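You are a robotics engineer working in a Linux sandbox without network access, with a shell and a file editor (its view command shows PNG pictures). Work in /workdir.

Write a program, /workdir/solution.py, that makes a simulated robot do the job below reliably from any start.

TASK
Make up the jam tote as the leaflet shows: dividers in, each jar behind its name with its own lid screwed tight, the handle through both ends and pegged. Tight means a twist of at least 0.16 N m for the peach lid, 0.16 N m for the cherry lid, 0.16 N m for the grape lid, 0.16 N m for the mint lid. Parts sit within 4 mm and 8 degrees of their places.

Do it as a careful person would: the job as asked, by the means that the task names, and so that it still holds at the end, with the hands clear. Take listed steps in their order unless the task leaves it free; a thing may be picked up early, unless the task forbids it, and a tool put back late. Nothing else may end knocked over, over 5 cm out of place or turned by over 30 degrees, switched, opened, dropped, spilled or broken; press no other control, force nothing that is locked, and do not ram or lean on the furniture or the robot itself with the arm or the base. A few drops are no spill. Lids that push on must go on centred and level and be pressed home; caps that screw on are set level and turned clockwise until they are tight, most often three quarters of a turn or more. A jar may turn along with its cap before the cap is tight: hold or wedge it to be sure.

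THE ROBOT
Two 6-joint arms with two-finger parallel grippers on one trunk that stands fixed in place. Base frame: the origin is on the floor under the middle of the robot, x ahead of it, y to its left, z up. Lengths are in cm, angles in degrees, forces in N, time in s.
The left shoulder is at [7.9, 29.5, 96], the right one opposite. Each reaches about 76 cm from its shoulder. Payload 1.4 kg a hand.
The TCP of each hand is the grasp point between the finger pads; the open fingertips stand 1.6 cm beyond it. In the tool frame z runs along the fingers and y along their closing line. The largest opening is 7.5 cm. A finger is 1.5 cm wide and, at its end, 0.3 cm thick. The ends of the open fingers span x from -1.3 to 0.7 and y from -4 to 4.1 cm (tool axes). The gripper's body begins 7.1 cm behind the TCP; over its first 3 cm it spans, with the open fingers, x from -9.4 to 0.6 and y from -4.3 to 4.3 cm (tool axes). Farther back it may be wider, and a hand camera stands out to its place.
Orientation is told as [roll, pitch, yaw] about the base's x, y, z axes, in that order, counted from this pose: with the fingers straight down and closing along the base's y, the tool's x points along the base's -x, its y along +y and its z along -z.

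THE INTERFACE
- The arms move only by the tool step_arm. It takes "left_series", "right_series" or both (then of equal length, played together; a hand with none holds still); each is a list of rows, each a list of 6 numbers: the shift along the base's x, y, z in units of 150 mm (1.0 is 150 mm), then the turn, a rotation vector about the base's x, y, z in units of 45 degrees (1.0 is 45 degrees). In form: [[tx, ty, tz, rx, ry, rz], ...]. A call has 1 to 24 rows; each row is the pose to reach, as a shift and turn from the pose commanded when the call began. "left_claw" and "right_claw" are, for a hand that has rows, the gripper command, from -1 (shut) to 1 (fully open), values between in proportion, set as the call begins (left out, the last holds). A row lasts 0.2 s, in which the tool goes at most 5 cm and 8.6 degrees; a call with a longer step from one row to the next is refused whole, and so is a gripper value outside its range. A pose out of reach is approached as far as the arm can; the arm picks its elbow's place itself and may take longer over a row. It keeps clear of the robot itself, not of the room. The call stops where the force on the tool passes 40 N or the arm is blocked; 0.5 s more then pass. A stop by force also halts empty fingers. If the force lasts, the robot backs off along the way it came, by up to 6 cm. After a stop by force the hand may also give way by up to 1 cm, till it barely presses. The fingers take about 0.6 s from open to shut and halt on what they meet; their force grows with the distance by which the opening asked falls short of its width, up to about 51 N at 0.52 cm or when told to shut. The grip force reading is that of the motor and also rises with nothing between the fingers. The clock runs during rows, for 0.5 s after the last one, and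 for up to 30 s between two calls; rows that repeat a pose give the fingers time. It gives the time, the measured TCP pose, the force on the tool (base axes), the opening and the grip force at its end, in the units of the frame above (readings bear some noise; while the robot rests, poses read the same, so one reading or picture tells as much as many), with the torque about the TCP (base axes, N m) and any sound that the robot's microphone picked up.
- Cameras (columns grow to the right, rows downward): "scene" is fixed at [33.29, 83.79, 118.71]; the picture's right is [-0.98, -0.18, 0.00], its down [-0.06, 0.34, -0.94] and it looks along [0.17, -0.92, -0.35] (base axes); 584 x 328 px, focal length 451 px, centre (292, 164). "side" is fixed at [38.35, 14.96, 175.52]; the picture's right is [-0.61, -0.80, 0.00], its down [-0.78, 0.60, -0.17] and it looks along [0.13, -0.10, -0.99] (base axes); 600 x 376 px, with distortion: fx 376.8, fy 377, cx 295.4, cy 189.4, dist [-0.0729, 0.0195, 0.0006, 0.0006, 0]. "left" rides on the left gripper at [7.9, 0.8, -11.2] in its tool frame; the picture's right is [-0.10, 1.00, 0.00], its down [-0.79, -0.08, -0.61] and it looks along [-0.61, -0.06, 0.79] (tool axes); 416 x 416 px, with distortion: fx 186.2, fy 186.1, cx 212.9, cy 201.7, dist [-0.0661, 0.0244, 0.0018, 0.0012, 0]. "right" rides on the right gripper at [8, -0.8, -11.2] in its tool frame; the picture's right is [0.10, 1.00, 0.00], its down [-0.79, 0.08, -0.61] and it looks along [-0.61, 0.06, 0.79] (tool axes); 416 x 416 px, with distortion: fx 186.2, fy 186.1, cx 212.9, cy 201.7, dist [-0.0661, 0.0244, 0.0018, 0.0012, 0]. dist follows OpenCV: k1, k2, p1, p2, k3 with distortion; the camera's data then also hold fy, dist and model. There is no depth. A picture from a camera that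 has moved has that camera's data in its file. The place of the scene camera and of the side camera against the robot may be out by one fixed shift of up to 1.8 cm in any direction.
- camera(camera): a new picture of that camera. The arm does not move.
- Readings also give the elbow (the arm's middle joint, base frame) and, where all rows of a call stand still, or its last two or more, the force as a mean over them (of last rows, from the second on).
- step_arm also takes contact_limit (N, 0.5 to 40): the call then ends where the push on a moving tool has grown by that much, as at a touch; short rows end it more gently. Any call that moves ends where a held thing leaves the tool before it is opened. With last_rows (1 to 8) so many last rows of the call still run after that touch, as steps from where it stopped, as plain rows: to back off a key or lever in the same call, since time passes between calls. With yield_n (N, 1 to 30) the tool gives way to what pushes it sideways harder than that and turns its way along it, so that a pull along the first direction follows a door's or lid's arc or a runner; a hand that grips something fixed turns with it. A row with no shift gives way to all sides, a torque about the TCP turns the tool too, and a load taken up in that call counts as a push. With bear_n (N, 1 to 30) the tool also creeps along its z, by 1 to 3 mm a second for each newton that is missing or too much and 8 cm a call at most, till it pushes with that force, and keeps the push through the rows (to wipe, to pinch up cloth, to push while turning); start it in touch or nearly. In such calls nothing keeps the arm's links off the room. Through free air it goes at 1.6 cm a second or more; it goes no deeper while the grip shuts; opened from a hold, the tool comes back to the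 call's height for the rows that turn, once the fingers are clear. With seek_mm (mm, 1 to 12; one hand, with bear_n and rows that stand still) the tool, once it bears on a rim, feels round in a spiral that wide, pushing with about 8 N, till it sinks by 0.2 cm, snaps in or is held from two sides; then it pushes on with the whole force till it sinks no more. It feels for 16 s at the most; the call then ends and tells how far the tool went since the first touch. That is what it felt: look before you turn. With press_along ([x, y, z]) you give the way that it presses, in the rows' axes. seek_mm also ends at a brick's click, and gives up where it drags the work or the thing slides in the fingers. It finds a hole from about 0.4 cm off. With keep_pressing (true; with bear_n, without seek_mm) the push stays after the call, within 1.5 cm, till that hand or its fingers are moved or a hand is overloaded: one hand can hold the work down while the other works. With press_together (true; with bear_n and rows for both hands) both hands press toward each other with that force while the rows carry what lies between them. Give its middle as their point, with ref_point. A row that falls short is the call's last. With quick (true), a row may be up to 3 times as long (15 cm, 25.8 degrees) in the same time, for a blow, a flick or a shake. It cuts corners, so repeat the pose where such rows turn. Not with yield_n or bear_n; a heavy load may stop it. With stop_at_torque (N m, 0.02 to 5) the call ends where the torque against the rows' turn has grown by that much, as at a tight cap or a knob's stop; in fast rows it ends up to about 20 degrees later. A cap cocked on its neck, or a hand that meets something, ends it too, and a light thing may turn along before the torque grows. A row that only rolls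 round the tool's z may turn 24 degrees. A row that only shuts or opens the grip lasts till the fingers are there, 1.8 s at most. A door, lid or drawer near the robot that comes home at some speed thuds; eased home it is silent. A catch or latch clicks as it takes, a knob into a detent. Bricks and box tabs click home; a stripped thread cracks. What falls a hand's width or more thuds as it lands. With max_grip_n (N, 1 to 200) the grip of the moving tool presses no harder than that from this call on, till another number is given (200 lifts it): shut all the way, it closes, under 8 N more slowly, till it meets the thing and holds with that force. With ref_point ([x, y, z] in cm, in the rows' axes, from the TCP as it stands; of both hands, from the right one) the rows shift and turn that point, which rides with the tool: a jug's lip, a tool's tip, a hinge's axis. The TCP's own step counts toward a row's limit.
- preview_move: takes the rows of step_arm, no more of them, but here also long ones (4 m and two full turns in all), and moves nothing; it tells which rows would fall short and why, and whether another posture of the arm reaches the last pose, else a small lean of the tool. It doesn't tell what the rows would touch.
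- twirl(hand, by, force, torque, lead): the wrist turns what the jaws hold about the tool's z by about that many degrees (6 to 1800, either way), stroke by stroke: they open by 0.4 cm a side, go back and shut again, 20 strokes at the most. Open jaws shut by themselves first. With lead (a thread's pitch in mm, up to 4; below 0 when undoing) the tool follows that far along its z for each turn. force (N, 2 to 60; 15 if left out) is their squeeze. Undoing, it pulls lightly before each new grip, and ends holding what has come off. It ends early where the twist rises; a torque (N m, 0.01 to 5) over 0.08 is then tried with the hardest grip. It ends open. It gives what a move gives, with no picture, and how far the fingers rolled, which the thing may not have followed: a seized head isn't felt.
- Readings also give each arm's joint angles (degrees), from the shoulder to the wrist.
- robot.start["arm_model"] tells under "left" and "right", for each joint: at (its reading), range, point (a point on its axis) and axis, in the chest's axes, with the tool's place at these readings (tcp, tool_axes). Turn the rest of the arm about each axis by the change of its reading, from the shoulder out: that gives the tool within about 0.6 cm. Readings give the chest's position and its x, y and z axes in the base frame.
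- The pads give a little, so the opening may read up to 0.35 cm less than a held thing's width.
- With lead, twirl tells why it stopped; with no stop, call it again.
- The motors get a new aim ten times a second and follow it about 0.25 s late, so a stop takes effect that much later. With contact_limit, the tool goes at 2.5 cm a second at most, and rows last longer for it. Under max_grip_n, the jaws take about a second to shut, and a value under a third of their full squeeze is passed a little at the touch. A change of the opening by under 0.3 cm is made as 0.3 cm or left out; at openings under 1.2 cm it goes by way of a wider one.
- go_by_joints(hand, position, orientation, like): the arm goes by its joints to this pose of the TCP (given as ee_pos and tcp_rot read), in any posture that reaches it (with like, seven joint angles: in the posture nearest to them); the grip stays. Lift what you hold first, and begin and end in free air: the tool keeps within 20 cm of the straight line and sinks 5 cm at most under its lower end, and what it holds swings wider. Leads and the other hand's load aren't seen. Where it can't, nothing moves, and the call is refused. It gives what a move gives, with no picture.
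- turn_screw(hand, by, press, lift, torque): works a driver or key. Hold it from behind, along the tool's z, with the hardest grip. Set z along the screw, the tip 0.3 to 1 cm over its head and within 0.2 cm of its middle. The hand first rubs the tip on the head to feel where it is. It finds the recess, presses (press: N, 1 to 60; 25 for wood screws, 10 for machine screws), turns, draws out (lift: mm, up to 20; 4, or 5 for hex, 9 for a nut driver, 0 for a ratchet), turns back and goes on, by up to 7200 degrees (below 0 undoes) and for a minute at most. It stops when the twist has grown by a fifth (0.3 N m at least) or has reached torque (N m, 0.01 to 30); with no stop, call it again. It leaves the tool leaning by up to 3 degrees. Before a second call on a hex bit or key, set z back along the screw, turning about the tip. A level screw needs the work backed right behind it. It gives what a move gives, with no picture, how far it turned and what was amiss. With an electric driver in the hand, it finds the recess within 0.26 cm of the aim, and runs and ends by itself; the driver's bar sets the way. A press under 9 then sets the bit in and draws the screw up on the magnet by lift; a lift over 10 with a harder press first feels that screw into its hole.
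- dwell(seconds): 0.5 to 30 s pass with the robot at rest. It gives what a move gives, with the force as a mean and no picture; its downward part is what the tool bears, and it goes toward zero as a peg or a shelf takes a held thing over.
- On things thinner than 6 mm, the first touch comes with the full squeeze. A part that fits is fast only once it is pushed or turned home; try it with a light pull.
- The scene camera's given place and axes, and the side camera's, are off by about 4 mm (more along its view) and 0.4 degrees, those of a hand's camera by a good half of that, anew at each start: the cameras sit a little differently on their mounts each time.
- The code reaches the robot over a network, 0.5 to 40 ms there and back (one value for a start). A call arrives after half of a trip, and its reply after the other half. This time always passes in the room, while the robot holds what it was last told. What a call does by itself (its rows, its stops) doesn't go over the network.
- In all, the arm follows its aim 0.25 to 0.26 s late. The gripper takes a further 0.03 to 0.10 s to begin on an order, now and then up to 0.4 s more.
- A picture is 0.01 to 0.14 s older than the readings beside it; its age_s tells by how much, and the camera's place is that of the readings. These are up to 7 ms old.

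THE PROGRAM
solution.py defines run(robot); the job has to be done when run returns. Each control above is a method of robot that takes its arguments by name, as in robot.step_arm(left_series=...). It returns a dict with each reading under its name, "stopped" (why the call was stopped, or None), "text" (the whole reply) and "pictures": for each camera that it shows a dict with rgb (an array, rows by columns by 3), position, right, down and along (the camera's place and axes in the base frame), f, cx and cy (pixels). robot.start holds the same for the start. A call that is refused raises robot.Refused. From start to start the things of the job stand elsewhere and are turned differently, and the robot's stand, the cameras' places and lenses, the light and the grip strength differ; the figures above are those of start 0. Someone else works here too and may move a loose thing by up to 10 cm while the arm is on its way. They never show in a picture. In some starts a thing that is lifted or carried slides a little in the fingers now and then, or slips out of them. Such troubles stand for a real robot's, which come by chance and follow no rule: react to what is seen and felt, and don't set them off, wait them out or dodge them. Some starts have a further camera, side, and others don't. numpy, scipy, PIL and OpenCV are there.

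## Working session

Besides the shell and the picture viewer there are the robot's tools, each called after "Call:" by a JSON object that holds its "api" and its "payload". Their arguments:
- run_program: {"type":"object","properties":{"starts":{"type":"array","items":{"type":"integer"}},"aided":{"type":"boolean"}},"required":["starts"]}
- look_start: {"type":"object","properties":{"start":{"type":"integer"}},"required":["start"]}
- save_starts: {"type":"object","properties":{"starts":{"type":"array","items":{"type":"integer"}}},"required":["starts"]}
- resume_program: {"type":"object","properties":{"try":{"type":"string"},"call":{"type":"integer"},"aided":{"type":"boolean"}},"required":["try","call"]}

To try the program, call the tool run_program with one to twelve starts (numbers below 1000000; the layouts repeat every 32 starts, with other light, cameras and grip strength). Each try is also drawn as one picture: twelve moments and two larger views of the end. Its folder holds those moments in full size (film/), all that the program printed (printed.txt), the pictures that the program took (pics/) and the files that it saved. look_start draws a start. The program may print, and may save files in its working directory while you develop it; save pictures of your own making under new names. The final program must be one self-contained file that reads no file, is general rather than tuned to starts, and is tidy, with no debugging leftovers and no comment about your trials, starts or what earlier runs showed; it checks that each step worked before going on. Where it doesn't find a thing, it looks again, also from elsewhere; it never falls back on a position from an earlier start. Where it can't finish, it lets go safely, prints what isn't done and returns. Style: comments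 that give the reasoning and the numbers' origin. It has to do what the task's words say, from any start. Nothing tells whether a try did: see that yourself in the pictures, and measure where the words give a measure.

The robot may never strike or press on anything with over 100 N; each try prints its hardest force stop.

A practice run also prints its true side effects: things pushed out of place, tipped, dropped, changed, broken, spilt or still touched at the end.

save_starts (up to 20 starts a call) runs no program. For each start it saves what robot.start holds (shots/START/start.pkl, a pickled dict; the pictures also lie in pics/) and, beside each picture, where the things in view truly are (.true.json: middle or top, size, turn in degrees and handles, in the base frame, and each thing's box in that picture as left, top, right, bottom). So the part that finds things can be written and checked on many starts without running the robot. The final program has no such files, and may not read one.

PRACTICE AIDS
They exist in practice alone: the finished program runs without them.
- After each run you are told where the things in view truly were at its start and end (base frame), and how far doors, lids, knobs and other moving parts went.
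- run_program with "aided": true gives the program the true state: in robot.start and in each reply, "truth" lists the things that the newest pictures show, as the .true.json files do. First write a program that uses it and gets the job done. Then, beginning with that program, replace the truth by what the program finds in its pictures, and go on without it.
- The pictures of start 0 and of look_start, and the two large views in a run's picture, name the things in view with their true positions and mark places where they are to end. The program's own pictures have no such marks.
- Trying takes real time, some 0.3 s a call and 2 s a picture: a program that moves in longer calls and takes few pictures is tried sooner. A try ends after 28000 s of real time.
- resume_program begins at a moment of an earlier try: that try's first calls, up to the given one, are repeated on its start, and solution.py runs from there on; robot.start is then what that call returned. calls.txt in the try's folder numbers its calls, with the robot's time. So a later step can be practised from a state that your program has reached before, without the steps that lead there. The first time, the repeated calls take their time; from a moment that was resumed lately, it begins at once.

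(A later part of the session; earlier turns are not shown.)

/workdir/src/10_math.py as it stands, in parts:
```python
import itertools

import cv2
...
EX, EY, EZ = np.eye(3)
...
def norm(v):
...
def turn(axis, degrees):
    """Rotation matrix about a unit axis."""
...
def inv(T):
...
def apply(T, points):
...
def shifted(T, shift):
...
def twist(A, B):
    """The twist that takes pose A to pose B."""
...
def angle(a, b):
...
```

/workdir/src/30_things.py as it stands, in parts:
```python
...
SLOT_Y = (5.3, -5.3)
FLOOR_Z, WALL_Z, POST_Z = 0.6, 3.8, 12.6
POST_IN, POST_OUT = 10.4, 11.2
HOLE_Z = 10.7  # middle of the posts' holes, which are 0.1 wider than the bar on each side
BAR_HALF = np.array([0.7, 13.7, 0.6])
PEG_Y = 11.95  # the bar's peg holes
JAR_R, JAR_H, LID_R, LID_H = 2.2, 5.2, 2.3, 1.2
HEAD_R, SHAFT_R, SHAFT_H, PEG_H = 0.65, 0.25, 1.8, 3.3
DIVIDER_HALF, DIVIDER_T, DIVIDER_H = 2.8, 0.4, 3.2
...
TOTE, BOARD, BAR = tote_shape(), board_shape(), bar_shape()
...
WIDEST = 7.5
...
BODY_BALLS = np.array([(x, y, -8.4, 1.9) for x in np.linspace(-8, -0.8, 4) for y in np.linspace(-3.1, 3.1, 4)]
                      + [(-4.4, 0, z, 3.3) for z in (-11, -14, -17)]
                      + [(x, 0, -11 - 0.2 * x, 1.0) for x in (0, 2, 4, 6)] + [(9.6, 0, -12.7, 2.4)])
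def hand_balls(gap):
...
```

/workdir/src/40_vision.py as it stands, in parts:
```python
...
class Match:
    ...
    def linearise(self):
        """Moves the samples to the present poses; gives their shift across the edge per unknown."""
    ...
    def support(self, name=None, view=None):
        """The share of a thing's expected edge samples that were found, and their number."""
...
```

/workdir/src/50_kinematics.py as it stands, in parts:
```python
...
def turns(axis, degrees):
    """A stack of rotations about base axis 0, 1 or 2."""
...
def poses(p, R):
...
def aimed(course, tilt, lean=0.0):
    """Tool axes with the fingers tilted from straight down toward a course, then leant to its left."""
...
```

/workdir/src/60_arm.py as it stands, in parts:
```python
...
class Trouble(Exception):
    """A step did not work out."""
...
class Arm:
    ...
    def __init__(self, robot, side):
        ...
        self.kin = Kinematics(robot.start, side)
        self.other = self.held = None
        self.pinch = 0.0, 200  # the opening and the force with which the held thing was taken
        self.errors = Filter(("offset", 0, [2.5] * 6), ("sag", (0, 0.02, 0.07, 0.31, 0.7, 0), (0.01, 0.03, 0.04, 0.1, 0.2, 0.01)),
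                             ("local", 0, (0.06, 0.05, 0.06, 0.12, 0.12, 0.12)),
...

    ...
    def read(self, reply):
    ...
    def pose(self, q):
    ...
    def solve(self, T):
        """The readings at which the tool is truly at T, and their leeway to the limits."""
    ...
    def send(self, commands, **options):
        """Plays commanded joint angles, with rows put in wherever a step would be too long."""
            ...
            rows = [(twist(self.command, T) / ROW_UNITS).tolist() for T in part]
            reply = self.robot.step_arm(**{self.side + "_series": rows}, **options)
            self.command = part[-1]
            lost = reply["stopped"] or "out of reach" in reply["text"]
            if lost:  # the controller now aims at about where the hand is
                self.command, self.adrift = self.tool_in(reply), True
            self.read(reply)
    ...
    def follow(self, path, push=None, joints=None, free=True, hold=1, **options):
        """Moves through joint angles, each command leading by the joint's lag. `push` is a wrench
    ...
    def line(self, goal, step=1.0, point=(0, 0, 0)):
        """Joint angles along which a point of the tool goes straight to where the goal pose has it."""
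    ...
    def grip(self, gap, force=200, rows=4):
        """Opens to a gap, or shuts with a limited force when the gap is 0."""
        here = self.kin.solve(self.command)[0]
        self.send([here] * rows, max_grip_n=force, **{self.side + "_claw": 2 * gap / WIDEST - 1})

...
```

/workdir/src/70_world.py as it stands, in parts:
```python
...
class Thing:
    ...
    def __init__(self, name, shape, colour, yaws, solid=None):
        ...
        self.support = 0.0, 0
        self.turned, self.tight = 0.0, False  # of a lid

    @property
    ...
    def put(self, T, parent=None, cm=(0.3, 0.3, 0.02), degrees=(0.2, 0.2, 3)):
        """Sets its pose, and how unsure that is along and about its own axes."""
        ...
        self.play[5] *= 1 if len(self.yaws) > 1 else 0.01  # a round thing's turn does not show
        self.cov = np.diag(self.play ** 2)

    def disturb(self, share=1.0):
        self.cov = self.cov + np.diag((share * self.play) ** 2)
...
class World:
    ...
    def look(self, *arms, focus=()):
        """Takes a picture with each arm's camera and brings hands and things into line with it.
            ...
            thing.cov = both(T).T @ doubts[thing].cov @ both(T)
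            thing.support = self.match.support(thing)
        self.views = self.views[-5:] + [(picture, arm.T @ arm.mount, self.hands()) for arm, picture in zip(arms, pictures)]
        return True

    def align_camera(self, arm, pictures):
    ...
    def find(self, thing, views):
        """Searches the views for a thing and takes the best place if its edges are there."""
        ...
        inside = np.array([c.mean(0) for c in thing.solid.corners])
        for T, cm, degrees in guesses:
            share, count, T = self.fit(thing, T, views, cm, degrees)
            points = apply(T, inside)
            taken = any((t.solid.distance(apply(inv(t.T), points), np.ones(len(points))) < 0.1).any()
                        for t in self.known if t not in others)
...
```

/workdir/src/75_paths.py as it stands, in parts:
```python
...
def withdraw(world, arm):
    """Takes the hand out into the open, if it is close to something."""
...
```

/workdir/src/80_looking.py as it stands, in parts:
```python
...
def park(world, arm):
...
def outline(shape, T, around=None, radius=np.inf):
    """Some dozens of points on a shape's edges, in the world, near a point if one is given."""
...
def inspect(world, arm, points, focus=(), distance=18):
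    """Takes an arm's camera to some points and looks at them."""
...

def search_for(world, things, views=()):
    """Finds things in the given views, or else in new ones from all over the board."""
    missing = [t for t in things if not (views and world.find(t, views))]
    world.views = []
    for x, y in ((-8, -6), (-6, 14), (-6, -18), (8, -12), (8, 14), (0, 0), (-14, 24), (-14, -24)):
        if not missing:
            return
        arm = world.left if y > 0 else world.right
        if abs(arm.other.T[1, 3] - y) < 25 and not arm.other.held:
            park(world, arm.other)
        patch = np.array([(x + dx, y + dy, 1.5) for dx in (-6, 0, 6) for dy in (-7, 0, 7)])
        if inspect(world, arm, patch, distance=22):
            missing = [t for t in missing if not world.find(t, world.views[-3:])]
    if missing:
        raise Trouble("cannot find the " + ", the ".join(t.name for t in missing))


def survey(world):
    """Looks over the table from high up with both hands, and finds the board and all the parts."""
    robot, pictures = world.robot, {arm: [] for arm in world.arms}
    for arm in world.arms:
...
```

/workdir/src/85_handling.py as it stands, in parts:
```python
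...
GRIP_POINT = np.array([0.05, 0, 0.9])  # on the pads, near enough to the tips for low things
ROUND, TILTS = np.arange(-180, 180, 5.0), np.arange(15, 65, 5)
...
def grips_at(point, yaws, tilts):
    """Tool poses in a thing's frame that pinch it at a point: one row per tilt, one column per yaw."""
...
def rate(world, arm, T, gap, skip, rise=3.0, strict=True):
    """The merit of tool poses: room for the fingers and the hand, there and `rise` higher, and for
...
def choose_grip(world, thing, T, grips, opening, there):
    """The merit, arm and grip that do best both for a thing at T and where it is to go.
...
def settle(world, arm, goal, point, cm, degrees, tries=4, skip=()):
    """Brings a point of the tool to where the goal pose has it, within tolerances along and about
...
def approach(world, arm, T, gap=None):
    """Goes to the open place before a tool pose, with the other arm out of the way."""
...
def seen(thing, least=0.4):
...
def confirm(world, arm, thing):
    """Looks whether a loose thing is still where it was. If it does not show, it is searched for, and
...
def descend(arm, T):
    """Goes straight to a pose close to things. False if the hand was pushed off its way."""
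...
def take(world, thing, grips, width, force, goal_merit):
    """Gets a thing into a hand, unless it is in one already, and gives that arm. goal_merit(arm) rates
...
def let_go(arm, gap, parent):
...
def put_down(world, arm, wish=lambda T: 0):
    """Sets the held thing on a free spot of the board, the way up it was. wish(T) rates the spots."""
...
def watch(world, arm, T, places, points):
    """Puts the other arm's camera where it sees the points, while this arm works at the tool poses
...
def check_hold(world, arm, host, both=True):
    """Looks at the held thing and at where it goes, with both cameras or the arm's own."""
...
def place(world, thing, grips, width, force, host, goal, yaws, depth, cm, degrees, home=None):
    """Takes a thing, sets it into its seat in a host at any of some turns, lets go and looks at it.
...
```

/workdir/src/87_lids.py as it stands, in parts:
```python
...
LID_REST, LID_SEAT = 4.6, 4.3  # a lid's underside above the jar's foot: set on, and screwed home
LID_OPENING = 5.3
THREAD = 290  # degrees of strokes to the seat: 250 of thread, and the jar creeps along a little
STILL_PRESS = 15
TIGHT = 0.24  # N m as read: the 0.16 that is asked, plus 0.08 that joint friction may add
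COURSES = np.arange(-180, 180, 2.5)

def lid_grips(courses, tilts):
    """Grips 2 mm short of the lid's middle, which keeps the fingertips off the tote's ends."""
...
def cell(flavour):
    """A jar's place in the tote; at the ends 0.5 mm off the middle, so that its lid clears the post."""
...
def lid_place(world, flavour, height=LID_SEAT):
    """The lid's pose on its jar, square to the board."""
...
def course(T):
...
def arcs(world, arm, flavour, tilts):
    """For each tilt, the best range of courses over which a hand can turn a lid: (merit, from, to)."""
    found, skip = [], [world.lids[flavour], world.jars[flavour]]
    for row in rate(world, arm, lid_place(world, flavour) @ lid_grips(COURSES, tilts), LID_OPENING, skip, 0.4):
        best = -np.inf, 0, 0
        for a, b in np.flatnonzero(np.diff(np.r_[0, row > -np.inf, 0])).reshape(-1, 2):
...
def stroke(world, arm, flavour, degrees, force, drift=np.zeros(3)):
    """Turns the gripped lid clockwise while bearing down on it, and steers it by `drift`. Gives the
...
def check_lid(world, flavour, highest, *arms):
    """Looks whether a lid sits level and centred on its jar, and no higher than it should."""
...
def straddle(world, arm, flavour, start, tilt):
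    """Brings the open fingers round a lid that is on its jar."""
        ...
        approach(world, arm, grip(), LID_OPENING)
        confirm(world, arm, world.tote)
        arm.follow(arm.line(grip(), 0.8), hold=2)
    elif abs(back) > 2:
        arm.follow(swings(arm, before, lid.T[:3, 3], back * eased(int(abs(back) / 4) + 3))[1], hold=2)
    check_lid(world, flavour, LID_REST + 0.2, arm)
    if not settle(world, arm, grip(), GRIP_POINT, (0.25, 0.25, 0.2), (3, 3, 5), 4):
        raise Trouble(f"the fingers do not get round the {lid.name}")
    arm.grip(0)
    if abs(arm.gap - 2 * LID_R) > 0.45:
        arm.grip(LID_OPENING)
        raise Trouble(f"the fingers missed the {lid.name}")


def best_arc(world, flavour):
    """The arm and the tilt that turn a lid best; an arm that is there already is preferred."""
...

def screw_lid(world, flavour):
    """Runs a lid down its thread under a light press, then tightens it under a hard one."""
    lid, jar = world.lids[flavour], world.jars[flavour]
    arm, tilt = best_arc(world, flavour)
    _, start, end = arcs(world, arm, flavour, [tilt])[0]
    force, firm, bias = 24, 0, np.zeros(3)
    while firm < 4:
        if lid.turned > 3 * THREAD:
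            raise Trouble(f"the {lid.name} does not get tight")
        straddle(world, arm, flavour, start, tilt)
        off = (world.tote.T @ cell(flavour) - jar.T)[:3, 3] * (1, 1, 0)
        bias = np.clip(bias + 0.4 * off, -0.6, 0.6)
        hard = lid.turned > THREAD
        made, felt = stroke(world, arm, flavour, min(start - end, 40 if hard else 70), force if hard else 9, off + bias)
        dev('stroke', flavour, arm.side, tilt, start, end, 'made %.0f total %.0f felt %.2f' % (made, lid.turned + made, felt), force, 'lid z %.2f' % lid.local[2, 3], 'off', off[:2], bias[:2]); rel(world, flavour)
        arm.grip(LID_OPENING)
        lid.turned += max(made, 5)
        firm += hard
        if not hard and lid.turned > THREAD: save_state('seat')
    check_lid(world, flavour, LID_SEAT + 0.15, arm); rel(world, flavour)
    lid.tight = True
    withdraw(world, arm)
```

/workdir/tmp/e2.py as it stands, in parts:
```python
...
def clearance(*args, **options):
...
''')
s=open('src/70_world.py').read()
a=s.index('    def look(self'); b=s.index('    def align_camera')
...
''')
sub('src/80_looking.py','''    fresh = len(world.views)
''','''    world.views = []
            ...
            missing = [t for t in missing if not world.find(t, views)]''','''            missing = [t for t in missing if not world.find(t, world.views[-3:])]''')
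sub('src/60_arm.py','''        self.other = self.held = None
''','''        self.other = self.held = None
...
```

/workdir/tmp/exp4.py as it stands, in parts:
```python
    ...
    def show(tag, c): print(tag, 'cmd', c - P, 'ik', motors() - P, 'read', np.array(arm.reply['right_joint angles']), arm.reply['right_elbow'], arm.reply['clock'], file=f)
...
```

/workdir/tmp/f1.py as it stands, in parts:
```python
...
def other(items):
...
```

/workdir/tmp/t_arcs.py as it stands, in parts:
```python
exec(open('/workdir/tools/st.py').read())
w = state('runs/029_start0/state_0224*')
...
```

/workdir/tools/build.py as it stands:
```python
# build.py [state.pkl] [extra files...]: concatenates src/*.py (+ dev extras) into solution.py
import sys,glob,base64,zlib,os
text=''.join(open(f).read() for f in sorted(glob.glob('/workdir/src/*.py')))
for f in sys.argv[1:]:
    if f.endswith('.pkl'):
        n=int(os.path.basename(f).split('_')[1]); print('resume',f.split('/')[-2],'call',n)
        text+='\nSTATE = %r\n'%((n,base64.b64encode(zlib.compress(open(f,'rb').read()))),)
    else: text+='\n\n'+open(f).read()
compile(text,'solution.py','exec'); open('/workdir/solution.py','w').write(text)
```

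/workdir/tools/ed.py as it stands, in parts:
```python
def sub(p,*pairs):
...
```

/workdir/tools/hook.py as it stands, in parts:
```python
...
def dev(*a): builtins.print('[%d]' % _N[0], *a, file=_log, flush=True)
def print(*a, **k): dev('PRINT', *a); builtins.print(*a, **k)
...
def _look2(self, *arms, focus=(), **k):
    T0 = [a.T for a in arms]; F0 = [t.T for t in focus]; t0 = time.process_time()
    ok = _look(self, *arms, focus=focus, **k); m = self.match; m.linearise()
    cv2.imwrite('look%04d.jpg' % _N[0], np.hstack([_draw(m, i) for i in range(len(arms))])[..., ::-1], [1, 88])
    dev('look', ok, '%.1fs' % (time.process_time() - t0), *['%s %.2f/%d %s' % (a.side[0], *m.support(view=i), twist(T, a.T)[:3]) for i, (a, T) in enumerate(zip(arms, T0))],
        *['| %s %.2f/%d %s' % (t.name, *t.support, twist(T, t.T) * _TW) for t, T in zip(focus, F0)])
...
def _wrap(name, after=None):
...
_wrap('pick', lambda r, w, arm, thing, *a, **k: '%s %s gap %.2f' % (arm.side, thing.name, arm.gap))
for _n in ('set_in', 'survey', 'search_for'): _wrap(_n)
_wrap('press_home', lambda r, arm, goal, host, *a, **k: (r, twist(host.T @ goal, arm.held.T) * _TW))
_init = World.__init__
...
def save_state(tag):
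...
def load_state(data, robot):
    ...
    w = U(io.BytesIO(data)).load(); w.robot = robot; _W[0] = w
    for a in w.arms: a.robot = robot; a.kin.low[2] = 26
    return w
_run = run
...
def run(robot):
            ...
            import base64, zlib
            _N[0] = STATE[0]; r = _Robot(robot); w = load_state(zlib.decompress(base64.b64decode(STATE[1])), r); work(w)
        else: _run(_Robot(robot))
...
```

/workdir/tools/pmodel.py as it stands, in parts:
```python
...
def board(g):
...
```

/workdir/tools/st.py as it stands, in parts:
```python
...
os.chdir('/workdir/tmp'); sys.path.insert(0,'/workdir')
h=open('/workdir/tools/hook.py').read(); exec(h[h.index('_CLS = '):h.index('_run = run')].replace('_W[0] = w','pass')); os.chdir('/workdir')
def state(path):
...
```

```bash
cd /workdir; cat > src/88_handle.py <<'E'


# ---------------------------------------------------------------- the handle and its pegs
# The handle is longer than the tote, so one end goes into its post from inside, askew, until the
# other end is between the posts; then it swings into line and slides back into the second post.

POST_Y = (POST_IN + POST_OUT) / 2
SKEW = 8  # degrees: the holes allow 12, and 6.8 are needed to pass the other post
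CLEAR, DEEP = -1.1, 6.75  # the first tip past its post's middle: before it enters, and at the swing
BAR_DIAGONAL = 2 * np.hypot(BAR_HALF[0], BAR_HALF[2])
HALF_TURNS = poses(np.zeros(3), turns(2, [0, 180]))
PEG_IN = 0.75  # a peg is guided this far; deeper, the fingers would meet the post


def bar_pose(end, depth, skew):
    """The handle in the tote's frame, with a tip `depth` past the middle of the post at that end."""
    R = turn(EZ, -end * skew)
    return pose((0, end * POST_Y, HOLE_Z) + end * (depth - BAR_HALF[1]) * R[:, 1], R)


def bar_grips():
    """Only a hand that leans far forward reaches the handle's rests, so it is pinched across its
    diagonal. One column for each way round that it may lie."""
    R = turn(EY, -40) @ aimed(np.array([-90.0, 90.0])[:, None], np.arange(-40, 41, 10.0)).reshape(-1, 3, 3)
    grips = np.vstack([poses((0, y, 0) - R @ GRIP_POINT, R) for y in (-3, -1.5, 0, 1.5, 3)])
    return HALF_TURNS @ grips[:, None]


def rate_threading(world, arm, grips, end, strict=True):
    stations = [bar_pose(end, CLEAR, SKEW), bar_pose(end, DEEP, SKEW), bar_pose(end, DEEP, 0), pose(HOLE_Z * EZ)]
    return np.min([rate(world, arm, world.tote.T @ T @ grips, 3.0, [world.bar], 2, strict) for T in stations], 0)


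def at_post(world, end):
    """Where the handle's axis meets a post, across (x) and up (z) from the middle of its hole, and
    by how much its tip is past the post's middle (y)."""
    T = inv(world.tote.T) @ world.bar.T
    along = T[:3, 1] * np.sign(T[1, 1]) * end
    distance = (POST_Y - end * T[1, 3]) / max(end * along[1], 0.1)
    x, _, z = T[:3, 3] + distance * along
    return np.array([x, BAR_HALF[1] - distance, z - HOLE_Z])


def through(world, end):
    x, depth, z = at_post(world, end)
    return np.hypot(x, z) < 0.5 and depth > 0


def slide(world, arm, T, tolerance):
    """Moves the held handle to pose T (tote's frame), asking for more where friction holds it back."""
    bar, extra = world.bar, 0.0
    goal = world.tote.T @ T
    for _ in range(3):
        arm.follow(arm.line(goal @ pose(extra * EY) @ inv(bar.local), 0.6), free=False, hold=2)
        short = -apply(inv(goal), bar.T[:3, 3])[1]
        if abs(short) < tolerance:
            break
        extra = np.clip(extra * (extra * short > 0) + 0.6 * short, -1, 1)
    world.tote.disturb(0.7)


def thread_bar(world):
    """Puts the handle through both posts. Each move is chosen from what the last pictures show."""
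    bar, tote, grips = world.bar, world.tote, bar_grips()
    arm = take(world, bar, grips, BAR_DIAGONAL, 200,
               lambda arm: np.max([rate_threading(world, arm, grips, end).max(1) for end in (1, -1)], 0))
    entered = [end for end in (1, -1) if through(world, end)]
    if entered:
        end, flip = entered[0], HALF_TURNS[int(bar.T[:3, 1] @ tote.T[:3, 1] < 0)]
    else:
        merit = np.array([rate_threading(world, arm, HALF_TURNS @ inv(bar.local), end, False) for end in (1, -1)])
        end, flip = (1, -1)[merit.max(1).argmax()], HALF_TURNS[merit.max(0).argmax()]
    at = lambda depth, skew: bar_pose(end, depth, skew) @ flip
    tool = lambda depth, skew: tote.T @ at(depth, skew) @ inv(bar.local)
    middle = BAR_HALF[1] - POST_Y
    if not entered:
        approach(world, arm, tool(CLEAR, SKEW))
        check_hold(world, arm, tote, both=False)
        places = [tool(middle, 0), arm.T, tool(CLEAR, SKEW), tool(DEEP, SKEW), tool(DEEP, 0)]
        watch(world, arm, tote.T @ at(middle, 0), places,
              np.vstack([outline(TOTE, tote.T, apply(tote.T, (0, k * POST_Y, HOLE_Z)), 2.7) for k in (1, -1)]))
        check_hold(world, arm, tote)
    for _ in range(24):
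        first, second = at_post(world, end), at_post(world, -end)
        dev('bar', end, first, second, twist(tote.T @ flip, bar.T) * _TW, arm.gap, arm.force)
        on_axis = lambda y: apply(bar.local @ flip, (0, end * y, 0))
        if not through(world, end):
            if np.hypot(first[0], first[2]) < 0.17 and -1.6 < first[1] < -0.55:
                slide(world, arm, at(1.0, SKEW), 0.4)
            else:
                if norm(twist(arm.T, tool(CLEAR, SKEW))[:3]) > 0.6:
                    descend(arm, tool(CLEAR, SKEW))
                settle(world, arm, tool(CLEAR, SKEW), on_axis(BAR_HALF[1]), (0.1, 0.3, 0.1), (1, 2.5, 0.7), 3)
        elif through(world, -end):
            if abs(first[1] - middle) < 0.09:
                break
            slide(world, arm, at(middle, 0), 0.08)
        elif second[1] > -0.65:
            slide(world, arm, at(DEEP, SKEW if abs(second[0]) > 1.2 else 0), 0.15)
        elif np.hypot(second[0], second[2]) > 0.22:
            arm.follow(arm.line(tool(DEEP, 0), 0.5, on_axis(BAR_HALF[1] - DEEP)), free=False, hold=2)
            tote.disturb(0.7)
        else:
            slide(world, arm, at(DEEP - 2.2, 0), 0.4)
        check_hold(world, arm, tote)
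    if not (through(world, 1) and through(world, -1)):
        raise Trouble("the handle does not go through the posts")
    let_go(arm, 3.0, tote)
    bar.put(tote.T @ pose((0, bar.local[1, 3], HOLE_Z - 0.1)), tote, (0.06, 0.2, 0.04), (0.2, 1.5, 0.3))
    withdraw(world, arm)
    verify(world, bar, pose(HOLE_Z * EZ), arm)


def insert_peg(world, end):
    """Sets a peg into the handle, outside the post at one end."""
    bar, home = world.bar, pose((0, end * PEG_Y, BAR_HALF[2] - SHAFT_H))
    peg = next_loose(world, world.pegs, apply(bar.T, home[:3, 3]))
    grips = grips_at((0, 0, 2.9), np.arange(-180, 180, 10.0), np.arange(-75, 76, 10.0))
    arm = place(world, peg, grips, 2 * HEAD_R, 200, bar, shifted(home, (SHAFT_H - PEG_IN) * EZ), ROUND, PEG_IN,
                (0.07, 0.07, 0.25), (3, 3, 20), home=(0, end * (PEG_Y + 0.05), 0))
    peg.put(bar.T @ shifted(home, 0.2 * EZ), bar, (0.06, 0.06, 0.4), (2, 2, 2))
    withdraw(world, arm)
    verify(world, peg, home, arm)
E
cat > src/90_job.py <<'E'


# ---------------------------------------------------------------- the job

ORDER = ("peach", "mint", "grape", "cherry")  # the end cells first, while their neighbours leave room
ATTEMPTS = 6


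def next_loose(world, things, near):
    """Of several like things, the one that is in a hand, or else the loose one nearest to a point."""
    return min((t for t in things if not isinstance(t.parent, Thing)),
               key=lambda t: (t.parent is None) * norm(t.T[:3, 3] - near))


def verify(world, thing, goal, arm):
    """Looks whether a thing sits at its goal in its parent's frame. If not, it counts as loose again."""
    world.look(arm, arm.other, focus=[world.tote, thing])
    if not seen(thing):
        inspect(world, arm, outline(thing.shape, thing.T), [thing])
    miss = twist(goal, thing.local)[:3]
    dev('verify', thing.name, miss, angle(thing.local[:3, 2], EZ), thing.support)
    if not seen(thing, 0.3):
        thing.lose()
        raise Trouble(f"the {thing.name} does not show in its place")
    if np.hypot(*miss[:2]) > 0.5 or abs(miss[2]) > 0.3 or angle(thing.local[:3, 2], EZ) > 7:
        thing.put(thing.T, None, [0.2] * 3, [2] * 3)
        raise Trouble(f"the {thing.name} does not sit in its place")


def insert_divider(world, y):
    tote, goal, yaws = world.tote, pose((0, y, FLOOR_Z)), (0, 180)
    divider = next_loose(world, world.dividers, apply(tote.T, goal[:3, 3]))
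    arm = place(world, divider, grips_at((0, 0, 2.5), yaws, TILTS), DIVIDER_T, 200, tote, goal, yaws,
                WALL_Z - FLOOR_Z, (0.08, 0.08, 0.25), (3, 1.5, 1))
    withdraw(world, arm)
    verify(world, divider, goal, arm)
    divider.put(tote.T @ goal, tote, (0.05, 0.06, 0.02), (1, 0.3, 0.7))


def insert_jar(world, flavour):
    """Takes a jar by its neck, which is 3.9 cm across, and sets it into its cell."""
    tote, jar, goal = world.tote, world.jars[flavour], cell(flavour)
    arm = place(world, jar, grips_at((0, 0, 5.05), ROUND, TILTS), 3.9, 30, tote, goal, ROUND,
                WALL_Z - FLOOR_Z, (0.13, 0.13, 0.25), (2.5, 2.5, 10))
    withdraw(world, arm)
    verify(world, jar, goal, arm)
    jar.put(tote.T @ pose(np.r_[jar.local[:2, 3], FLOOR_Z]), tote, (0.15, 0.15, 0.02), [0.3] * 3)


def to_do(world):
    """The steps that are still open, in the leaflet's order: (what, function, its arguments)."""
    tote, bar = world.tote, world.bar
    empty = lambda things, host, side: not any(t.parent is host and t.local[1, 3] * side > 0 for t in things)
    name = lambda side: "left" if side > 0 else "right"
    steps = [(f"put the {name(y)} divider in", insert_divider, [y]) for y in SLOT_Y if empty(world.dividers, tote, y)]
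    steps += [(f"put the {f} jar behind its name", insert_jar, [f]) for f in ORDER if world.jars[f].parent is not tote]
    for f in ORDER:
        steps += [(f"set the {f} lid on", set_lid, [f])] * (world.lids[f].parent is not world.jars[f])
        steps += [(f"screw the {f} lid tight", screw_lid, [f])] * (not world.lids[f].tight)
    steps += [("put the handle through both ends", thread_bar, [])] * (bar.parent is not tote)
    return steps + [(f"peg the handle's {name(k)} end", insert_peg, [k]) for k in (1, -1) if empty(world.pegs, bar, k)]


def recover(world):
    """After a trouble: finds out what the hands still hold, frees them otherwise, and looks at the tote."""
    for arm in world.arms:
        if arm.held:
            arm.grip(0, arm.pinch[1], rows=5)
            if arm.gap < 0.6 * arm.pinch[0]:
                arm.held.lose()
                arm.held = None
        if not arm.held:
            if arm.shut:
                arm.grip(min(arm.gap + 1.0, WIDEST))
            withdraw(world, arm)
    arm, tote = min(world.arms, key=lambda a: (a.held is not None, norm(a.T[:3, 3]))), world.tote
    tote.disturb(1.5)
    tote.astray = not (inspect(world, arm, outline(TOTE, tote.T), [tote], 22) and seen(tote))


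def work(world):
    """Does the open steps one by one, each up to ATTEMPTS times."""
    failures, troubled = collections.Counter(), False
    while steps := to_do(world):
        what, step, arguments = steps[0]
        if failures[what] >= ATTEMPTS:
            return
        try:
            if troubled:
                troubled = False
                recover(world)
            search_for(world, [t for t in world.things if t.parent is None and (t.local is None or t.astray)])
            step(world, *arguments)
            save_state(what.replace(' ', '-').replace("'", ''))
        except Trouble as trouble:
            print(f"Trouble ({what}): {trouble}")
            failures[what] += 1
            troubled = True


def finish(world):
    """Puts down what is still in a hand, and takes both hands away from the work."""
    for arm in world.arms:
        try:
            if arm.held and not (arm.held is world.bar and (through(world, 1) or through(world, -1))):
                put_down(world, arm)
            elif arm.shut:
                arm.grip(min(arm.gap + 1.2, WIDEST))
                arm.held = None
            park(world, arm)
        except Trouble as trouble:
            print(f"Trouble (clearing the {arm.side} hand): {trouble}")


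def run(robot):
    world = World(robot)
    try:
        survey(world)
    except Trouble as trouble:
        print(f"Trouble (looking round): {trouble}")
    if world.views:
        work(world)
        finish(world)
    left = [what for what, _, _ in to_do(world)]
    print("Not done: " + "; ".join(left) if left else "The tote is made up.")
E
cat > tmp/e3.py <<'E'
import sys; sys.path.insert(0,'tools')
from ed import sub
sub('src/10_math.py','import itertools\n','import collections\nimport itertools\n')
sub('src/60_arm.py','''        self.other = self.held = None
''','''        self.other = self.held = None
        self.shut = False
''','''        here = self.kin.solve(self.command)[0]
        self.send([here] * rows''','''        here, self.shut = self.kin.solve(self.command)[0], gap == 0
        self.send([here] * rows''',
'''            reply = self.robot.step_arm(**{self.side + "_series": rows}, **options)
''','''            try:
                reply = self.robot.step_arm(**{self.side + "_series": rows}, **options)
            except self.robot.Refused as reason:
                raise Trouble(f"a move was refused: {reason}")
''')
sub('src/70_world.py','''        self.turned, self.tight = 0.0, False  # of a lid
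''','''        self.last = None  # where it was when it got lost
        self.astray = False  # it did not show where it should
        self.turned, self.firm, self.tight = 0.0, 0.0, False  # of a lid: degrees in all, and against its seat
''','''        self.cov = np.diag(self.play ** 2)

''','''        self.cov, self.astray = np.diag(self.play ** 2), False

    def lose(self):
        self.last, self.parent, self.local = self.T, None, None

''','''            thing.support = self.match.support(thing)
''','''            thing.support = self.match.support(thing)
            if thing.support[1] >= 25:
                thing.astray = thing.support[0] < 0.2
''','''        for T, cm, degrees in guesses:
''','''        for T, cm, degrees in guesses:
            if (np.abs(T[:2, 3]) > BOARD.high[0, :2]).any():
                T = shifted(T, BOARD.low[0, 2] * EZ)  # on the table beside the board
''')
s=open('src/80_looking.py').read()
a=s.index('def search_for'); b=s.index('def survey')
s=s[:a]+'''def search_for(world, things, views=()):
    """Finds things in the given views, or else in new ones: where they were, then all over the board."""
    missing = [t for t in things if not (views and world.find(t, views))]
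    was = [(t.last if t.local is None else t.T)[:2, 3] for t in missing if t.local is not None or t.last is not None]
    fresh = []
    for x, y in was + [(-8, -6), (-6, 14), (-6, -18), (8, -12), (8, 14), (0, 0), (-14, 24), (-14, -24)]:
        if not missing:
            break
        arm = min(world.arms, key=lambda a: (a.held is not None, -a.sign * y))
        if abs(arm.other.T[1, 3] - y) < 25 and not arm.other.held:
            park(world, arm.other)
        patch = np.array([(x + dx, y + dy, 1.5) for dx in (-6, 0, 6) for dy in (-7, 0, 7)])
        if inspect(world, arm, patch, distance=22):
            fresh.append(world.views[-1])
            missing = [t for t in missing if not world.find(t, fresh[-3:])]
    if missing:
        raise Trouble("cannot find the " + ", the ".join(t.name for t in missing))


'''+s[b:]
open('src/80_looking.py','w').write(s)
s=open('src/87_lids.py').read()
a=s.index('def screw_lid')
s=s[:a]+'''def screw_lid(world, flavour):
    """Runs a lid down its thread under a light press and tightens it under a hard one. The strokes
    also steer the jar to the middle of its cell, and light ones go on until it is there."""
    lid, jar = world.lids[flavour], world.jars[flavour]
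    arm, tilt = best_arc(world, flavour)
    _, start, end = arcs(world, arm, flavour, [tilt])[0]
    bias, spare = np.zeros(3), 5
    while True:
        straddle(world, arm, flavour, start, tilt)
        off = (world.tote.T @ cell(flavour) - jar.T)[:3, 3] * (1, 1, 0)
        firm = lid.firm >= FIRM and lid.local[2, 3] < LID_SEAT + 0.15
        if firm and (norm(off) < 0.23 or not spare):
            break
        if lid.turned > 3 * THREAD:
            raise Trouble(f"the {lid.name} does not get tight")
        pinch_lid(world, arm, flavour, start, tilt)
        bias = np.clip(bias + 0.4 * off, -0.6, 0.6)
        hard = lid.turned > THREAD and not firm
        degrees = min(start - end, 20 if firm else 40 if hard else 70)
        made, felt = stroke(world, arm, flavour, degrees, HARD_PRESS if hard else LIGHT_PRESS, off + bias)
        dev('stroke', flavour, arm.side, tilt, start, end, 'made %.0f total %.0f felt %.2f' % (made, lid.turned + made, felt), hard, 'lid z %.2f' % lid.local[2, 3], 'off', off[:2], bias[:2]); rel(world, flavour)
        arm.grip(LID_OPENING)
        lid.turned += max(made, 5)
        lid.firm += made * (hard and felt >= TIGHT)
        spare -= firm
    rel(world, flavour)
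    lid.tight = True
    withdraw(world, arm)
'''
open('src/87_lids.py','w').write(s)
sub('src/87_lids.py','''        confirm(world, arm, world.tote)
        arm.follow(arm.line(grip(), 0.8), hold=2)
''','''        if not confirm(world, arm, world.tote) or not descend(arm, grip()):
            raise Trouble(f"the fingers do not get round the {lid.name}")
''','''    check_lid(world, flavour, LID_REST + 0.2, arm)
    if not settle(world, arm, grip(), GRIP_POINT, (0.25, 0.25, 0.2), (3, 3, 5), 4):
''','''    check_lid(world, flavour, LID_REST + 0.2, arm)


def pinch_lid(world, arm, flavour, start, tilt):
    lid = world.lids[flavour]
    grip = pose(lid.T[:3, 3]) @ lid_grips([start], [tilt])[0, 0]
    if not settle(world, arm, grip, GRIP_POINT, (0.3, 0.3, 0.2), (3, 3, 5), 5):
''','''STILL_PRESS = 15
TIGHT = 0.24  # N m as read: the 0.16 that is asked, plus 0.08 that joint friction may add
''','''LIGHT_PRESS, HARD_PRESS, STILL_PRESS = 9, 24, 15
TIGHT = 0.15  # N m as read
FIRM = 55
''','''    for row in rate(world, arm, lid_place(world, flavour) @ lid_grips(COURSES, tilts), LID_OPENING, skip, 0.4):
''','''    at = lid_place(world, flavour)
    tools = at @ lid_grips(COURSES, tilts)
    merit = rate(world, arm, tools, LID_OPENING, skip, 0.4)
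    # The hand's own camera has to see the lid, not a post.
    sight = np.linspace(apply(at, LID_H * EZ), (tools @ arm.mount)[..., :3, 3], 20)[3:]
    room = TOTE.distance(apply(inv(world.tote.T), sight.reshape(-1, 3)), np.ones(sight.size // 3))
    merit[room.reshape(sight.shape[:-1]).min(0) < 0] = -np.inf
    for row in merit:
''')
sub('tools/hook.py',"w = load_state(zlib.decompress(base64.b64decode(STATE[1])), r); work(w)","w = load_state(zlib.decompress(base64.b64decode(STATE[1])), r); work(w); finish(w)",
"    for a in w.arms: a.robot = robot; a.kin.low[2] = 26\n","""    for a in w.arms: a.robot = robot; a.__dict__.setdefault('shut', False); a.__dict__.setdefault('pinch', (0, 200))
    for t in w.things:
        for k, v in dict(last=None, astray=False, firm=0.0, rest=None).items(): t.__dict__.setdefault(k, v)
""","for _n in ('set_in', 'survey', 'search_for'): _wrap(_n)","for _n in ('set_in', 'survey', 'recover', 'put_down'): _wrap(_n)",
"lambda r, arm, goal, host, *a, **k: (r, twist(host.T @ goal, arm.held.T) * _TW)","lambda r, arm, T, *a, **k: (r, twist(T, arm.held.T) * _TW)",
"m = self.match; m.linearise()\n","m = self.match; m.linearise()\n    if not ok: dev('look FAILED'); return ok\n")
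E
python3 tmp/e3.py; python3 tools/build.py tools/hook.py; cat tools/dev.py
cat > tmp/t_bar.py <<'E'
exec(open('/workdir/tools/st.py').read())
import time
for f in ('/workdir/runs/031_start3/state_*end.pkl','/workdir/runs/031_start6/state_*end.pkl','/workdir/runs/030_start0/state_0365*.pkl'):
    w=state(f); t0=time.time(); g=bar_grips()
    there={a:np.max([rate_threading(w,a,g,e).max(1) for e in (1,-1)],0) for a in w.arms}
    print([np.isfinite(v).sum() for v in there.values()], time.time()-t0)
    m,arm,grip=choose_grip(w,w.bar,w.bar.T,g,3.0,there); print(m,arm.side,grip[:3].round(2),arm.solve(w.bar.T@grip), [rate_threading(w,arm,HALF_TURNS@grip,e) for e in (1,-1)], time.time()-t0)
    w.bar.put(w.tote.T@pose((0,0,10.6)),w.tote)
    g=grips_at((0, 0, 2.9), np.arange(-180, 180, 10.0), np.arange(-75, 76, 10.0))
    for end in (1,-1):
        goal=w.bar.T@pose((0,end*PEG_Y,0.6-PEG_IN)); t0=time.time()
        there={a:rate(w,a,goal@g,2.1,[],1.35) for a in w.arms}
        for a in w.arms: print(end,a.side,[ '%d:%.1f@%d'%(t,r.max(),r.argmax()*10-180) for t,r in zip(range(-75,76,10),there[a]) if r.max()>-99])
        there={a:v.max(1) for a,v in there.items()}
        m,arm,grip=choose_grip(w,w.pegs[0],w.pegs[0].T,g,3.1,there); print(m,arm.side,course(grip),angle(grip[:3,2],-EZ),time.time()-t0)
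    for f in ORDER:
        if w.jars[f].parent: 
            w.lids[f].put(w.jars[f].T@pose((0,0,4.6)),w.jars[f]); a,t=best_arc(w,f); print(f,a.side,t,arcs(w,a,f,[t]))
E
OMP_NUM_THREADS=1 python3 tmp/t_bar.py
```

```text
import pickle, sys, os, json, time
import glob
for f in sorted(glob.glob('/workdir/src/*.py')): exec(compile(open(f).read(),f,'exec'))
np.set_printoptions(suppress=True,linewidth=200,precision=2)
def rpy2R(r): return Rotation.from_euler('xyz',r,degrees=True).as_matrix()@FINGERS_DOWN
def tool(o,h): return pose(o[h+'_ee_pos'],rpy2R(o[h+'_tcp_rot']))
def draw(pic,cam,scene,scale=3,crop=None,match=None,k=0):
    im=cv2.resize(pic.rgb.astype(np.uint8),None,fx=scale,fy=scale,interpolation=cv2.INTER_CUBIC)
    if match is None:
        e=Edges(pic,cam,scene,range(len(scene)),2.0,0.4); px=e.pixels; hit=np.ones(len(px))
    else:
        match.linearise(); n=np.cumsum([0]+[len(e.owner) for e in match.edges]); px=match.edges[k].pixels; hit=match.hit[n[k]:n[k+1]]
    for p,h in zip(px,hit):
        cv2.circle(im,tuple(np.round(((p+.5)*scale-.5)*4).astype(int)),3,(0,255,0) if h>.4 else (255,0,255),-1,cv2.LINE_AA,2)
    if crop: im=im[crop[1]*scale:crop[3]*scale,crop[0]*scale:crop[2]*scale]
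    return im
def grid(ims,cols,out='/workdir/tmp/a.png'):
    h=max(i.shape[0] for i in ims); w=max(i.shape[1] for i in ims)
    W=np.zeros((h*((len(ims)+cols-1)//cols),w*cols,3),np.uint8)
    for i,m in enumerate(ims): W[(i//cols)*h:(i//cols)*h+m.shape[0],(i%cols)*w:(i%cols)*w+m.shape[1]]=m
    cv2.imwrite(out,W[...,::-1])
def shots(run):
    L=pickle.load(open(f'/workdir/runs/{run}/log.pkl','rb'))
    return L[0][2],[(a['camera'],Picture(o['pictures'][a['camera']]),a['last'],a) for n,a,o in L if n=='camera']
[np.int64(47), np.int64(22)] 1.282667636871338Traceback (most recent call last):
  File "/workdir/tmp/t_bar.py", line 7, in <module>
    m,arm,grip=choose_grip(w,w.bar,w.bar.T,g,3.0,there); print(m,arm.side,grip[:3].round(2),arm.solve(w.bar.T@grip), [rate_threading(w,arm,HALF_TURNS@grip,e) for e in (1,-1)], time.time()-t0)
                                                                 ^^^^^^^^
AttributeError: 'NoneType' object has no attribute 'side'
```

```bash
cd /workdir; cat > tmp/t_bar2.py <<'E'
exec(open('/workdir/tools/st.py').read())
for f in ('/workdir/runs/031_start3/state_*end.pkl','/workdir/runs/031_start6/state_*end.pkl','/workdir/runs/030_start0/state_0365*.pkl'):
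    w=state(f); print(w.bar.T[:3].round(2))
    for L in (30,40,50):
      R = turn(EY, -L) @ aimed(np.array([-90.0, 90.0])[:, None], np.arange(-40, 41, 20.0)).reshape(-1, 3, 3)
      g=poses((0, 0, 0) - R @ GRIP_POINT, R)
      T=w.bar.T@g
      for a in w.arms:
        q,lee=a.solve(T); fing=hand_balls(3.0)[:-len(BODY_BALLS)]
        print(L,a.side,'lee',lee.round(),'elbow',q[:,2].round(),'up',a.solve(pose((0,0,3))@T)[1].round(),'\n    body',clearance(w,a,q,BODY_BALLS,[w.bar],[]).round(1),'fing',clearance(w,a,q,fing,[w.bar],[]).round(1))
E
OMP_NUM_THREADS=1 python3 tmp/t_bar2.py; ls tmp/*.py | tr '\n' ' '
```

```text
[[ 1.   -0.    0.   11.56]
 [ 0.    1.    0.   -4.02]
 [-0.   -0.    1.    1.78]]
30 left lee [ -1.  -1.  -1.  -1.  -5.  -1. -13.  -1.  -1.  -1.] elbow [-0. -0. -0. -0. 21. -0. 13. -0. -0. -0.] up [ -1.  -1.  -1.  -1.  -6.  -1. -14.  -1.  -1.  -1.] 
    body [-2.7 -0.7 -0.6  0.8  0.5  0.   1.4  0.7 -0.5 -0.9] fing [-2.7 -0.9 -0.5  0.1  0.1 -0.8  0.2  0.2 -0.7 -0.9]
30 right lee [ -1.  -1.  -1.  -1.  -1.  -1.  -1.  -1.  -1. -10.] elbow [-0. -0. -0. -0. -0. -0. -0. -0. -0. 16.] up [ -1.  -1.  -1.  -1.  -1.  -1.  -1.  -1.  -1. -12.] 
    body [ 0.   0.9 -1.  -1.4 -2.1 -0.9 -0.3 -0.6  1.2  0.2] fing [-0.7  0.2  0.2 -1.2 -1.2 -0.9 -1.2 -0.8  0.1  0.1]
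40 left lee [-1. -1. -1.  4. 18.  5. 14.  6. -1. -1.] elbow [-0. -0. -0. 30. 44. 31. 40. 32. -0. -0.] up [-1. -1. -1.  3. 18.  7. 15.  5. -1. -1.] 
    body [-2.1 -1.7 -2.1  0.2  0.4 -1.3  0.1  0.5  0.7 -1.8] fing [-2.1 -1.7 -0.1 -0.  -0.1 -1.3  0.   0.1 -0.1 -1.8]
40 right lee [ 4. 11. -3. -1. -1. -1. -1. -1. -6. 15.] elbow [30. 37. 23. -0. -0. -0. -0. -0. 20. 41.] up [ 6. 12. -4. -1. -1. -1. -1. -1. -7. 15.] 
    body [-0.6 -0.6 -1.2 -1.9 -1.4 -1.  -1.2 -0.9  1.  -2.1] fing [-1.2 -0.6 -0.4 -1.4 -1.3 -1.2 -0.8 -0.6 -0.  -1.9]
50 left lee [ -1.  -1. -18.  21.  30.  16.  17.  12.  -5.  -1.] elbow [-0. -0.  8. 47. 56. 42. 53. 49. 21. -0.] up [ -1.  -1. -16.  22.  31.  19.  17.  12.  -5.  -1.] 
    body [-1.9 -2.4 -1.7 -0.5 -0.9 -2.6 -0.9 -0.5 -0.5 -2.5] fing [-1.2 -2.4 -1.7 -0.1 -0.2 -2.6 -0.1 -0.  -0.1 -2.5]
50 right lee [15. 17. 11. -1. -1. -1. -1. -1. 15. 27.] elbow [41. 51. 44. -0. -0. -0. -0. -0. 41. 53.] up [18. 17. 11. -1. -1. -1. -1. -1. 16. 28.] 
    body [-1.2 -1.1 -1.7 -0.5 -1.4 -2.  -1.2 -1.2 -0.5 -3.1] fing [-1.4 -1.  -1.7 -0.2 -1.3 -1.3 -1.2 -0.6 -0.1 -2.9]
[[ 1.    0.    0.   11.54]
 [-0.    1.    0.   -4.06]
 [-0.   -0.    1.    1.78]]
30 left lee [-1. -1. -1. -1. -1. -1. -1. -1. -1. -1.] elbow [-1. -1. -1. -1. -1. -1. -1. -1. -1. -1.] up [-1. -1. -1. -1. -1. -1. -1. -1. -1. -1.] 
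    body [ 0.2  0.8 -0.7 -0.7  0.5 -0.7 -0.1 -1.7 -2.2 -1.3] fing [-0.8 -0.5 -0.7 -0.6  0.1 -0.7  0.2 -0.4 -0.5 -0.4]
30 right lee [-1. 10.  4. -1. -1. -1. -1. -1.  3. 14.] elbow [25. 36. 30. -0. -0. -0. -0. -0. 29. 40.] up [ 0. 10.  2. -1. -1. -1. -1. -1.  0. 13.] 
    body [ 0.   0.7  0.6 -0.4 -1.  -1.7  0.4  0.9  2.5  0. ] fing [-0.8  0.2  0.3  0.1 -0.8 -1.3 -0.8  0.2  0.2  0.1]
40 left lee [ -1.  -1.  -1.  -1.  -6. -17. -10.  -1.  -1.  -1.] elbow [-1. -1. -1. -1. 20.  9. 16. -1. -1. -1.] up [ -1.  -1.  -1.  -1.  -6. -12. -10.  -1.  -1.  -1.] 
    body [ 0.3 -0.1 -1.5 -0.4  0.3 -1.   0.2 -1.1 -0.4 -1.9] fing [-0.4 -1.2 -0.8 -0.1 -0.  -1.2  0.   0.1 -0.9 -0.6]
40 right lee [16. 18. 13.  4. -1. -1. -1.  1. 25. 31.] elbow [42. 54. 52. 32. -0. -0. -0. 27. 51. 57.] up [18. 18. 13.  4. -1. -1. -1. -1. 24. 31.] 
    body [-0.6 -0.7 -1.1  0.2 -0.1 -1.9 -1.1  0.2  1.  -2.3] fing [-1.2 -0.7 -0.4  0.  -1.  -1.2 -1.2  0.1  0.  -1.8]
50 left lee [ -1.  -1.  -1. -16.  12.   2.   6.  -6.  -1.  -1.] elbow [-1. -1. -1. 10. 38. 28. 37. 20. -1. -1.] up [ -1.  -1.  -1. -14.  13.   6.   6.  -6.  -1.  -1.] 
    body [-0.2 -1.7 -0.7 -0.5 -1.  -1.9 -1.  -0.5 -0.9 -2.5] fing [-0.5 -1.3 -1.  -0.1 -0.2 -1.9 -0.1 -0.  -1.  -1. ]
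50 right lee [22. 19. 14.  6. -1. -1. -1. 20. 37. 40.] elbow [52. 64. 65. 51. -0. -0. -0. 46. 63. 67.] up [22. 19. 14.  6. -1. -1. -1. 21. 38. 40.] 
    body [-1.2 -1.2 -1.6 -0.5 -1.3 -2.3 -1.8 -0.5 -0.5 -3. ] fing [-1.4 -0.9 -1.6 -0.1 -0.7 -2.3 -0.9 -0.  -0.1 -3. ]
[[ 1.    0.    0.01 11.54]
 [-0.    1.    0.   -4.06]
 [-0.01 -0.    1.    1.8 ]]
30 left lee [ -1.  -1.  -1.  -1.  -2. -19.  -7.  -1.  -1.  -1.] elbow [-0. -0. -0. -0. 24.  7. 19. -0. -0. -0.] up [ -1.  -1.  -1.  -1.  -3. -15.  -8.  -1.  -1.  -1.] 
    body [-2.4 -1.4 -1.   0.5  1.3  0.   1.4  0.8 -0.4 -1.4] fing [-2.4 -2.1 -1.2  0.1  0.1 -0.8  0.2  0.3 -1.3 -2. ]
30 right lee [-7. -5. -1. -1. -1. -1. -1. -1. -1.  1.] elbow [19. 21. -1. -1. -1. -1. -1. -1. -1. 27.] up [-5. -6. -1. -1. -1. -1. -1. -1. -1. -1.] 
    body [ 0.1  0.8 -0.6 -1.3 -2.6 -1.  -1.1 -0.5  0.4 -0.2] fing [-0.7  0.2  0.3 -1.4 -1.3 -1.4 -1.7 -1.3  0.1  0.1]
40 left lee [-1. -1. -1.  7. 20.  8. 17.  9. -1. -1.] elbow [-0. -0. -0. 33. 46. 34. 43. 35. -0. -0.] up [-1. -1. -1.  6. 20. 10. 17.  8. -1. -1.] 
    body [-2.  -1.9 -2.  -0.4 -0.1 -1.3  0.1 -0.3 -0.6 -1.7] fing [-1.7 -2.4 -0.2  0.  -0.  -1.3  0.   0.1 -0.3 -2.2]
40 right lee [ 9.  7.  1. -1. -1. -1. -1. -1.  3. 20.] elbow [38. 43. 31. -1. -1. -1. -1. -1. 29. 46.] up [ 9.  7.  1. -1. -1. -1. -1. -1.  2. 20.] 
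    body [-0.5 -0.4 -1.4 -1.6 -1.6 -1.5 -1.4 -0.8 -0.3 -2.6] fing [-1.1 -0.4 -0.4 -1.3 -2.3 -1.5 -2.4 -0.9  0.  -1.6]
50 left lee [-1. -1. -9. 24. 31. 18. 19. 14.  1. -1.] elbow [-0. -0. 17. 50. 57. 44. 55. 52. 27. -0.] up [-1. -1. -8. 24. 32. 21. 19. 14.  1. -1.] 
    body [-2.3 -2.5 -1.7 -1.5 -1.3 -2.8 -1.1 -1.4 -1.3 -2.3] fing [-1.5 -2.1 -1.7 -0.5 -0.3 -2.8 -0.1 -0.  -0.1 -2.3]
50 right lee [ 12.   9.   4. -15.  -1.  -1.  -1.  -1.  20.  31.] elbow [47. 55. 49. 11. -1. -1. -1. -1. 46. 57.] up [ 12.   9.   4. -16.  -1.  -1.  -1.  -1.  21.  32.] 
    body [-1.2 -1.2 -1.8 -1.5 -2.  -2.1 -2.5 -1.6 -1.3 -3.1] fing [-1.5 -0.9 -1.8 -0.5 -2.  -1.3 -2.4 -0.4 -0.1 -2.8]
tmp/a2.py tmp/a3.py tmp/a4.py tmp/an2.py tmp/an_settle.py tmp/ba.py tmp/c1.py tmp/chk.py tmp/e1.py tmp/e2.py tmp/e3.py tmp/exp2.py tmp/exp3.py tmp/exp4.py tmp/exp_settle.py tmp/f1.py tmp/feas.py tmp/fr.py tmp/g1.py tmp/g2.py tmp/gv.py tmp/ikfit.py tmp/ikfit2.py tmp/k1.py tmp/show.py tmp/t1.py tmp/t2.py tmp/t3.py tmp/t4.py tmp/t5.py tmp/t6.py tmp/t7.py tmp/t8.py tmp/t9.py tmp/t_arcs.py tmp/t_bar.py tmp/t_bar2.py tmp/x1.py tmp/x2.py tmp/x_div.py tmp/z.py 
```

```bash
cd /workdir
python3 - <<'E'
import json,glob,collections
d=collections.defaultdict(list)
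for s in range(32):
    T={}
    for f in glob.glob(f'shots/{s}/pics/*.true.json'):
        j=json.load(open(f)); j=j if isinstance(j,list) else j.get('things',j)
        for t in j: T[t['name']]=t
    y0=T['wooden tote']['centre'][1] if 'wooden tote' in T else 0
    for n,t in T.items():
        if not any(k in n for k in ('jar','lid','divider','handle','tote','board')): d[n].append((s,round(t['centre'][0]-56),round(t['centre'][1]-y0),t.get('size')))
for n,v in d.items(): print(n,len(v),v[:4])
E
python3 tools/mont.py tmp/m.jpg 0.7 4 - $(for s in 0 1 2 4 8 13 17 22 26 27 30 31; do ls shots/$s/pics/*scene.png; done)
```

```text
orange t-shirt 27 [(0, 5, 43, None), (1, 5, 43, None), (2, 5, 43, None), (4, 5, 43, None)]
```

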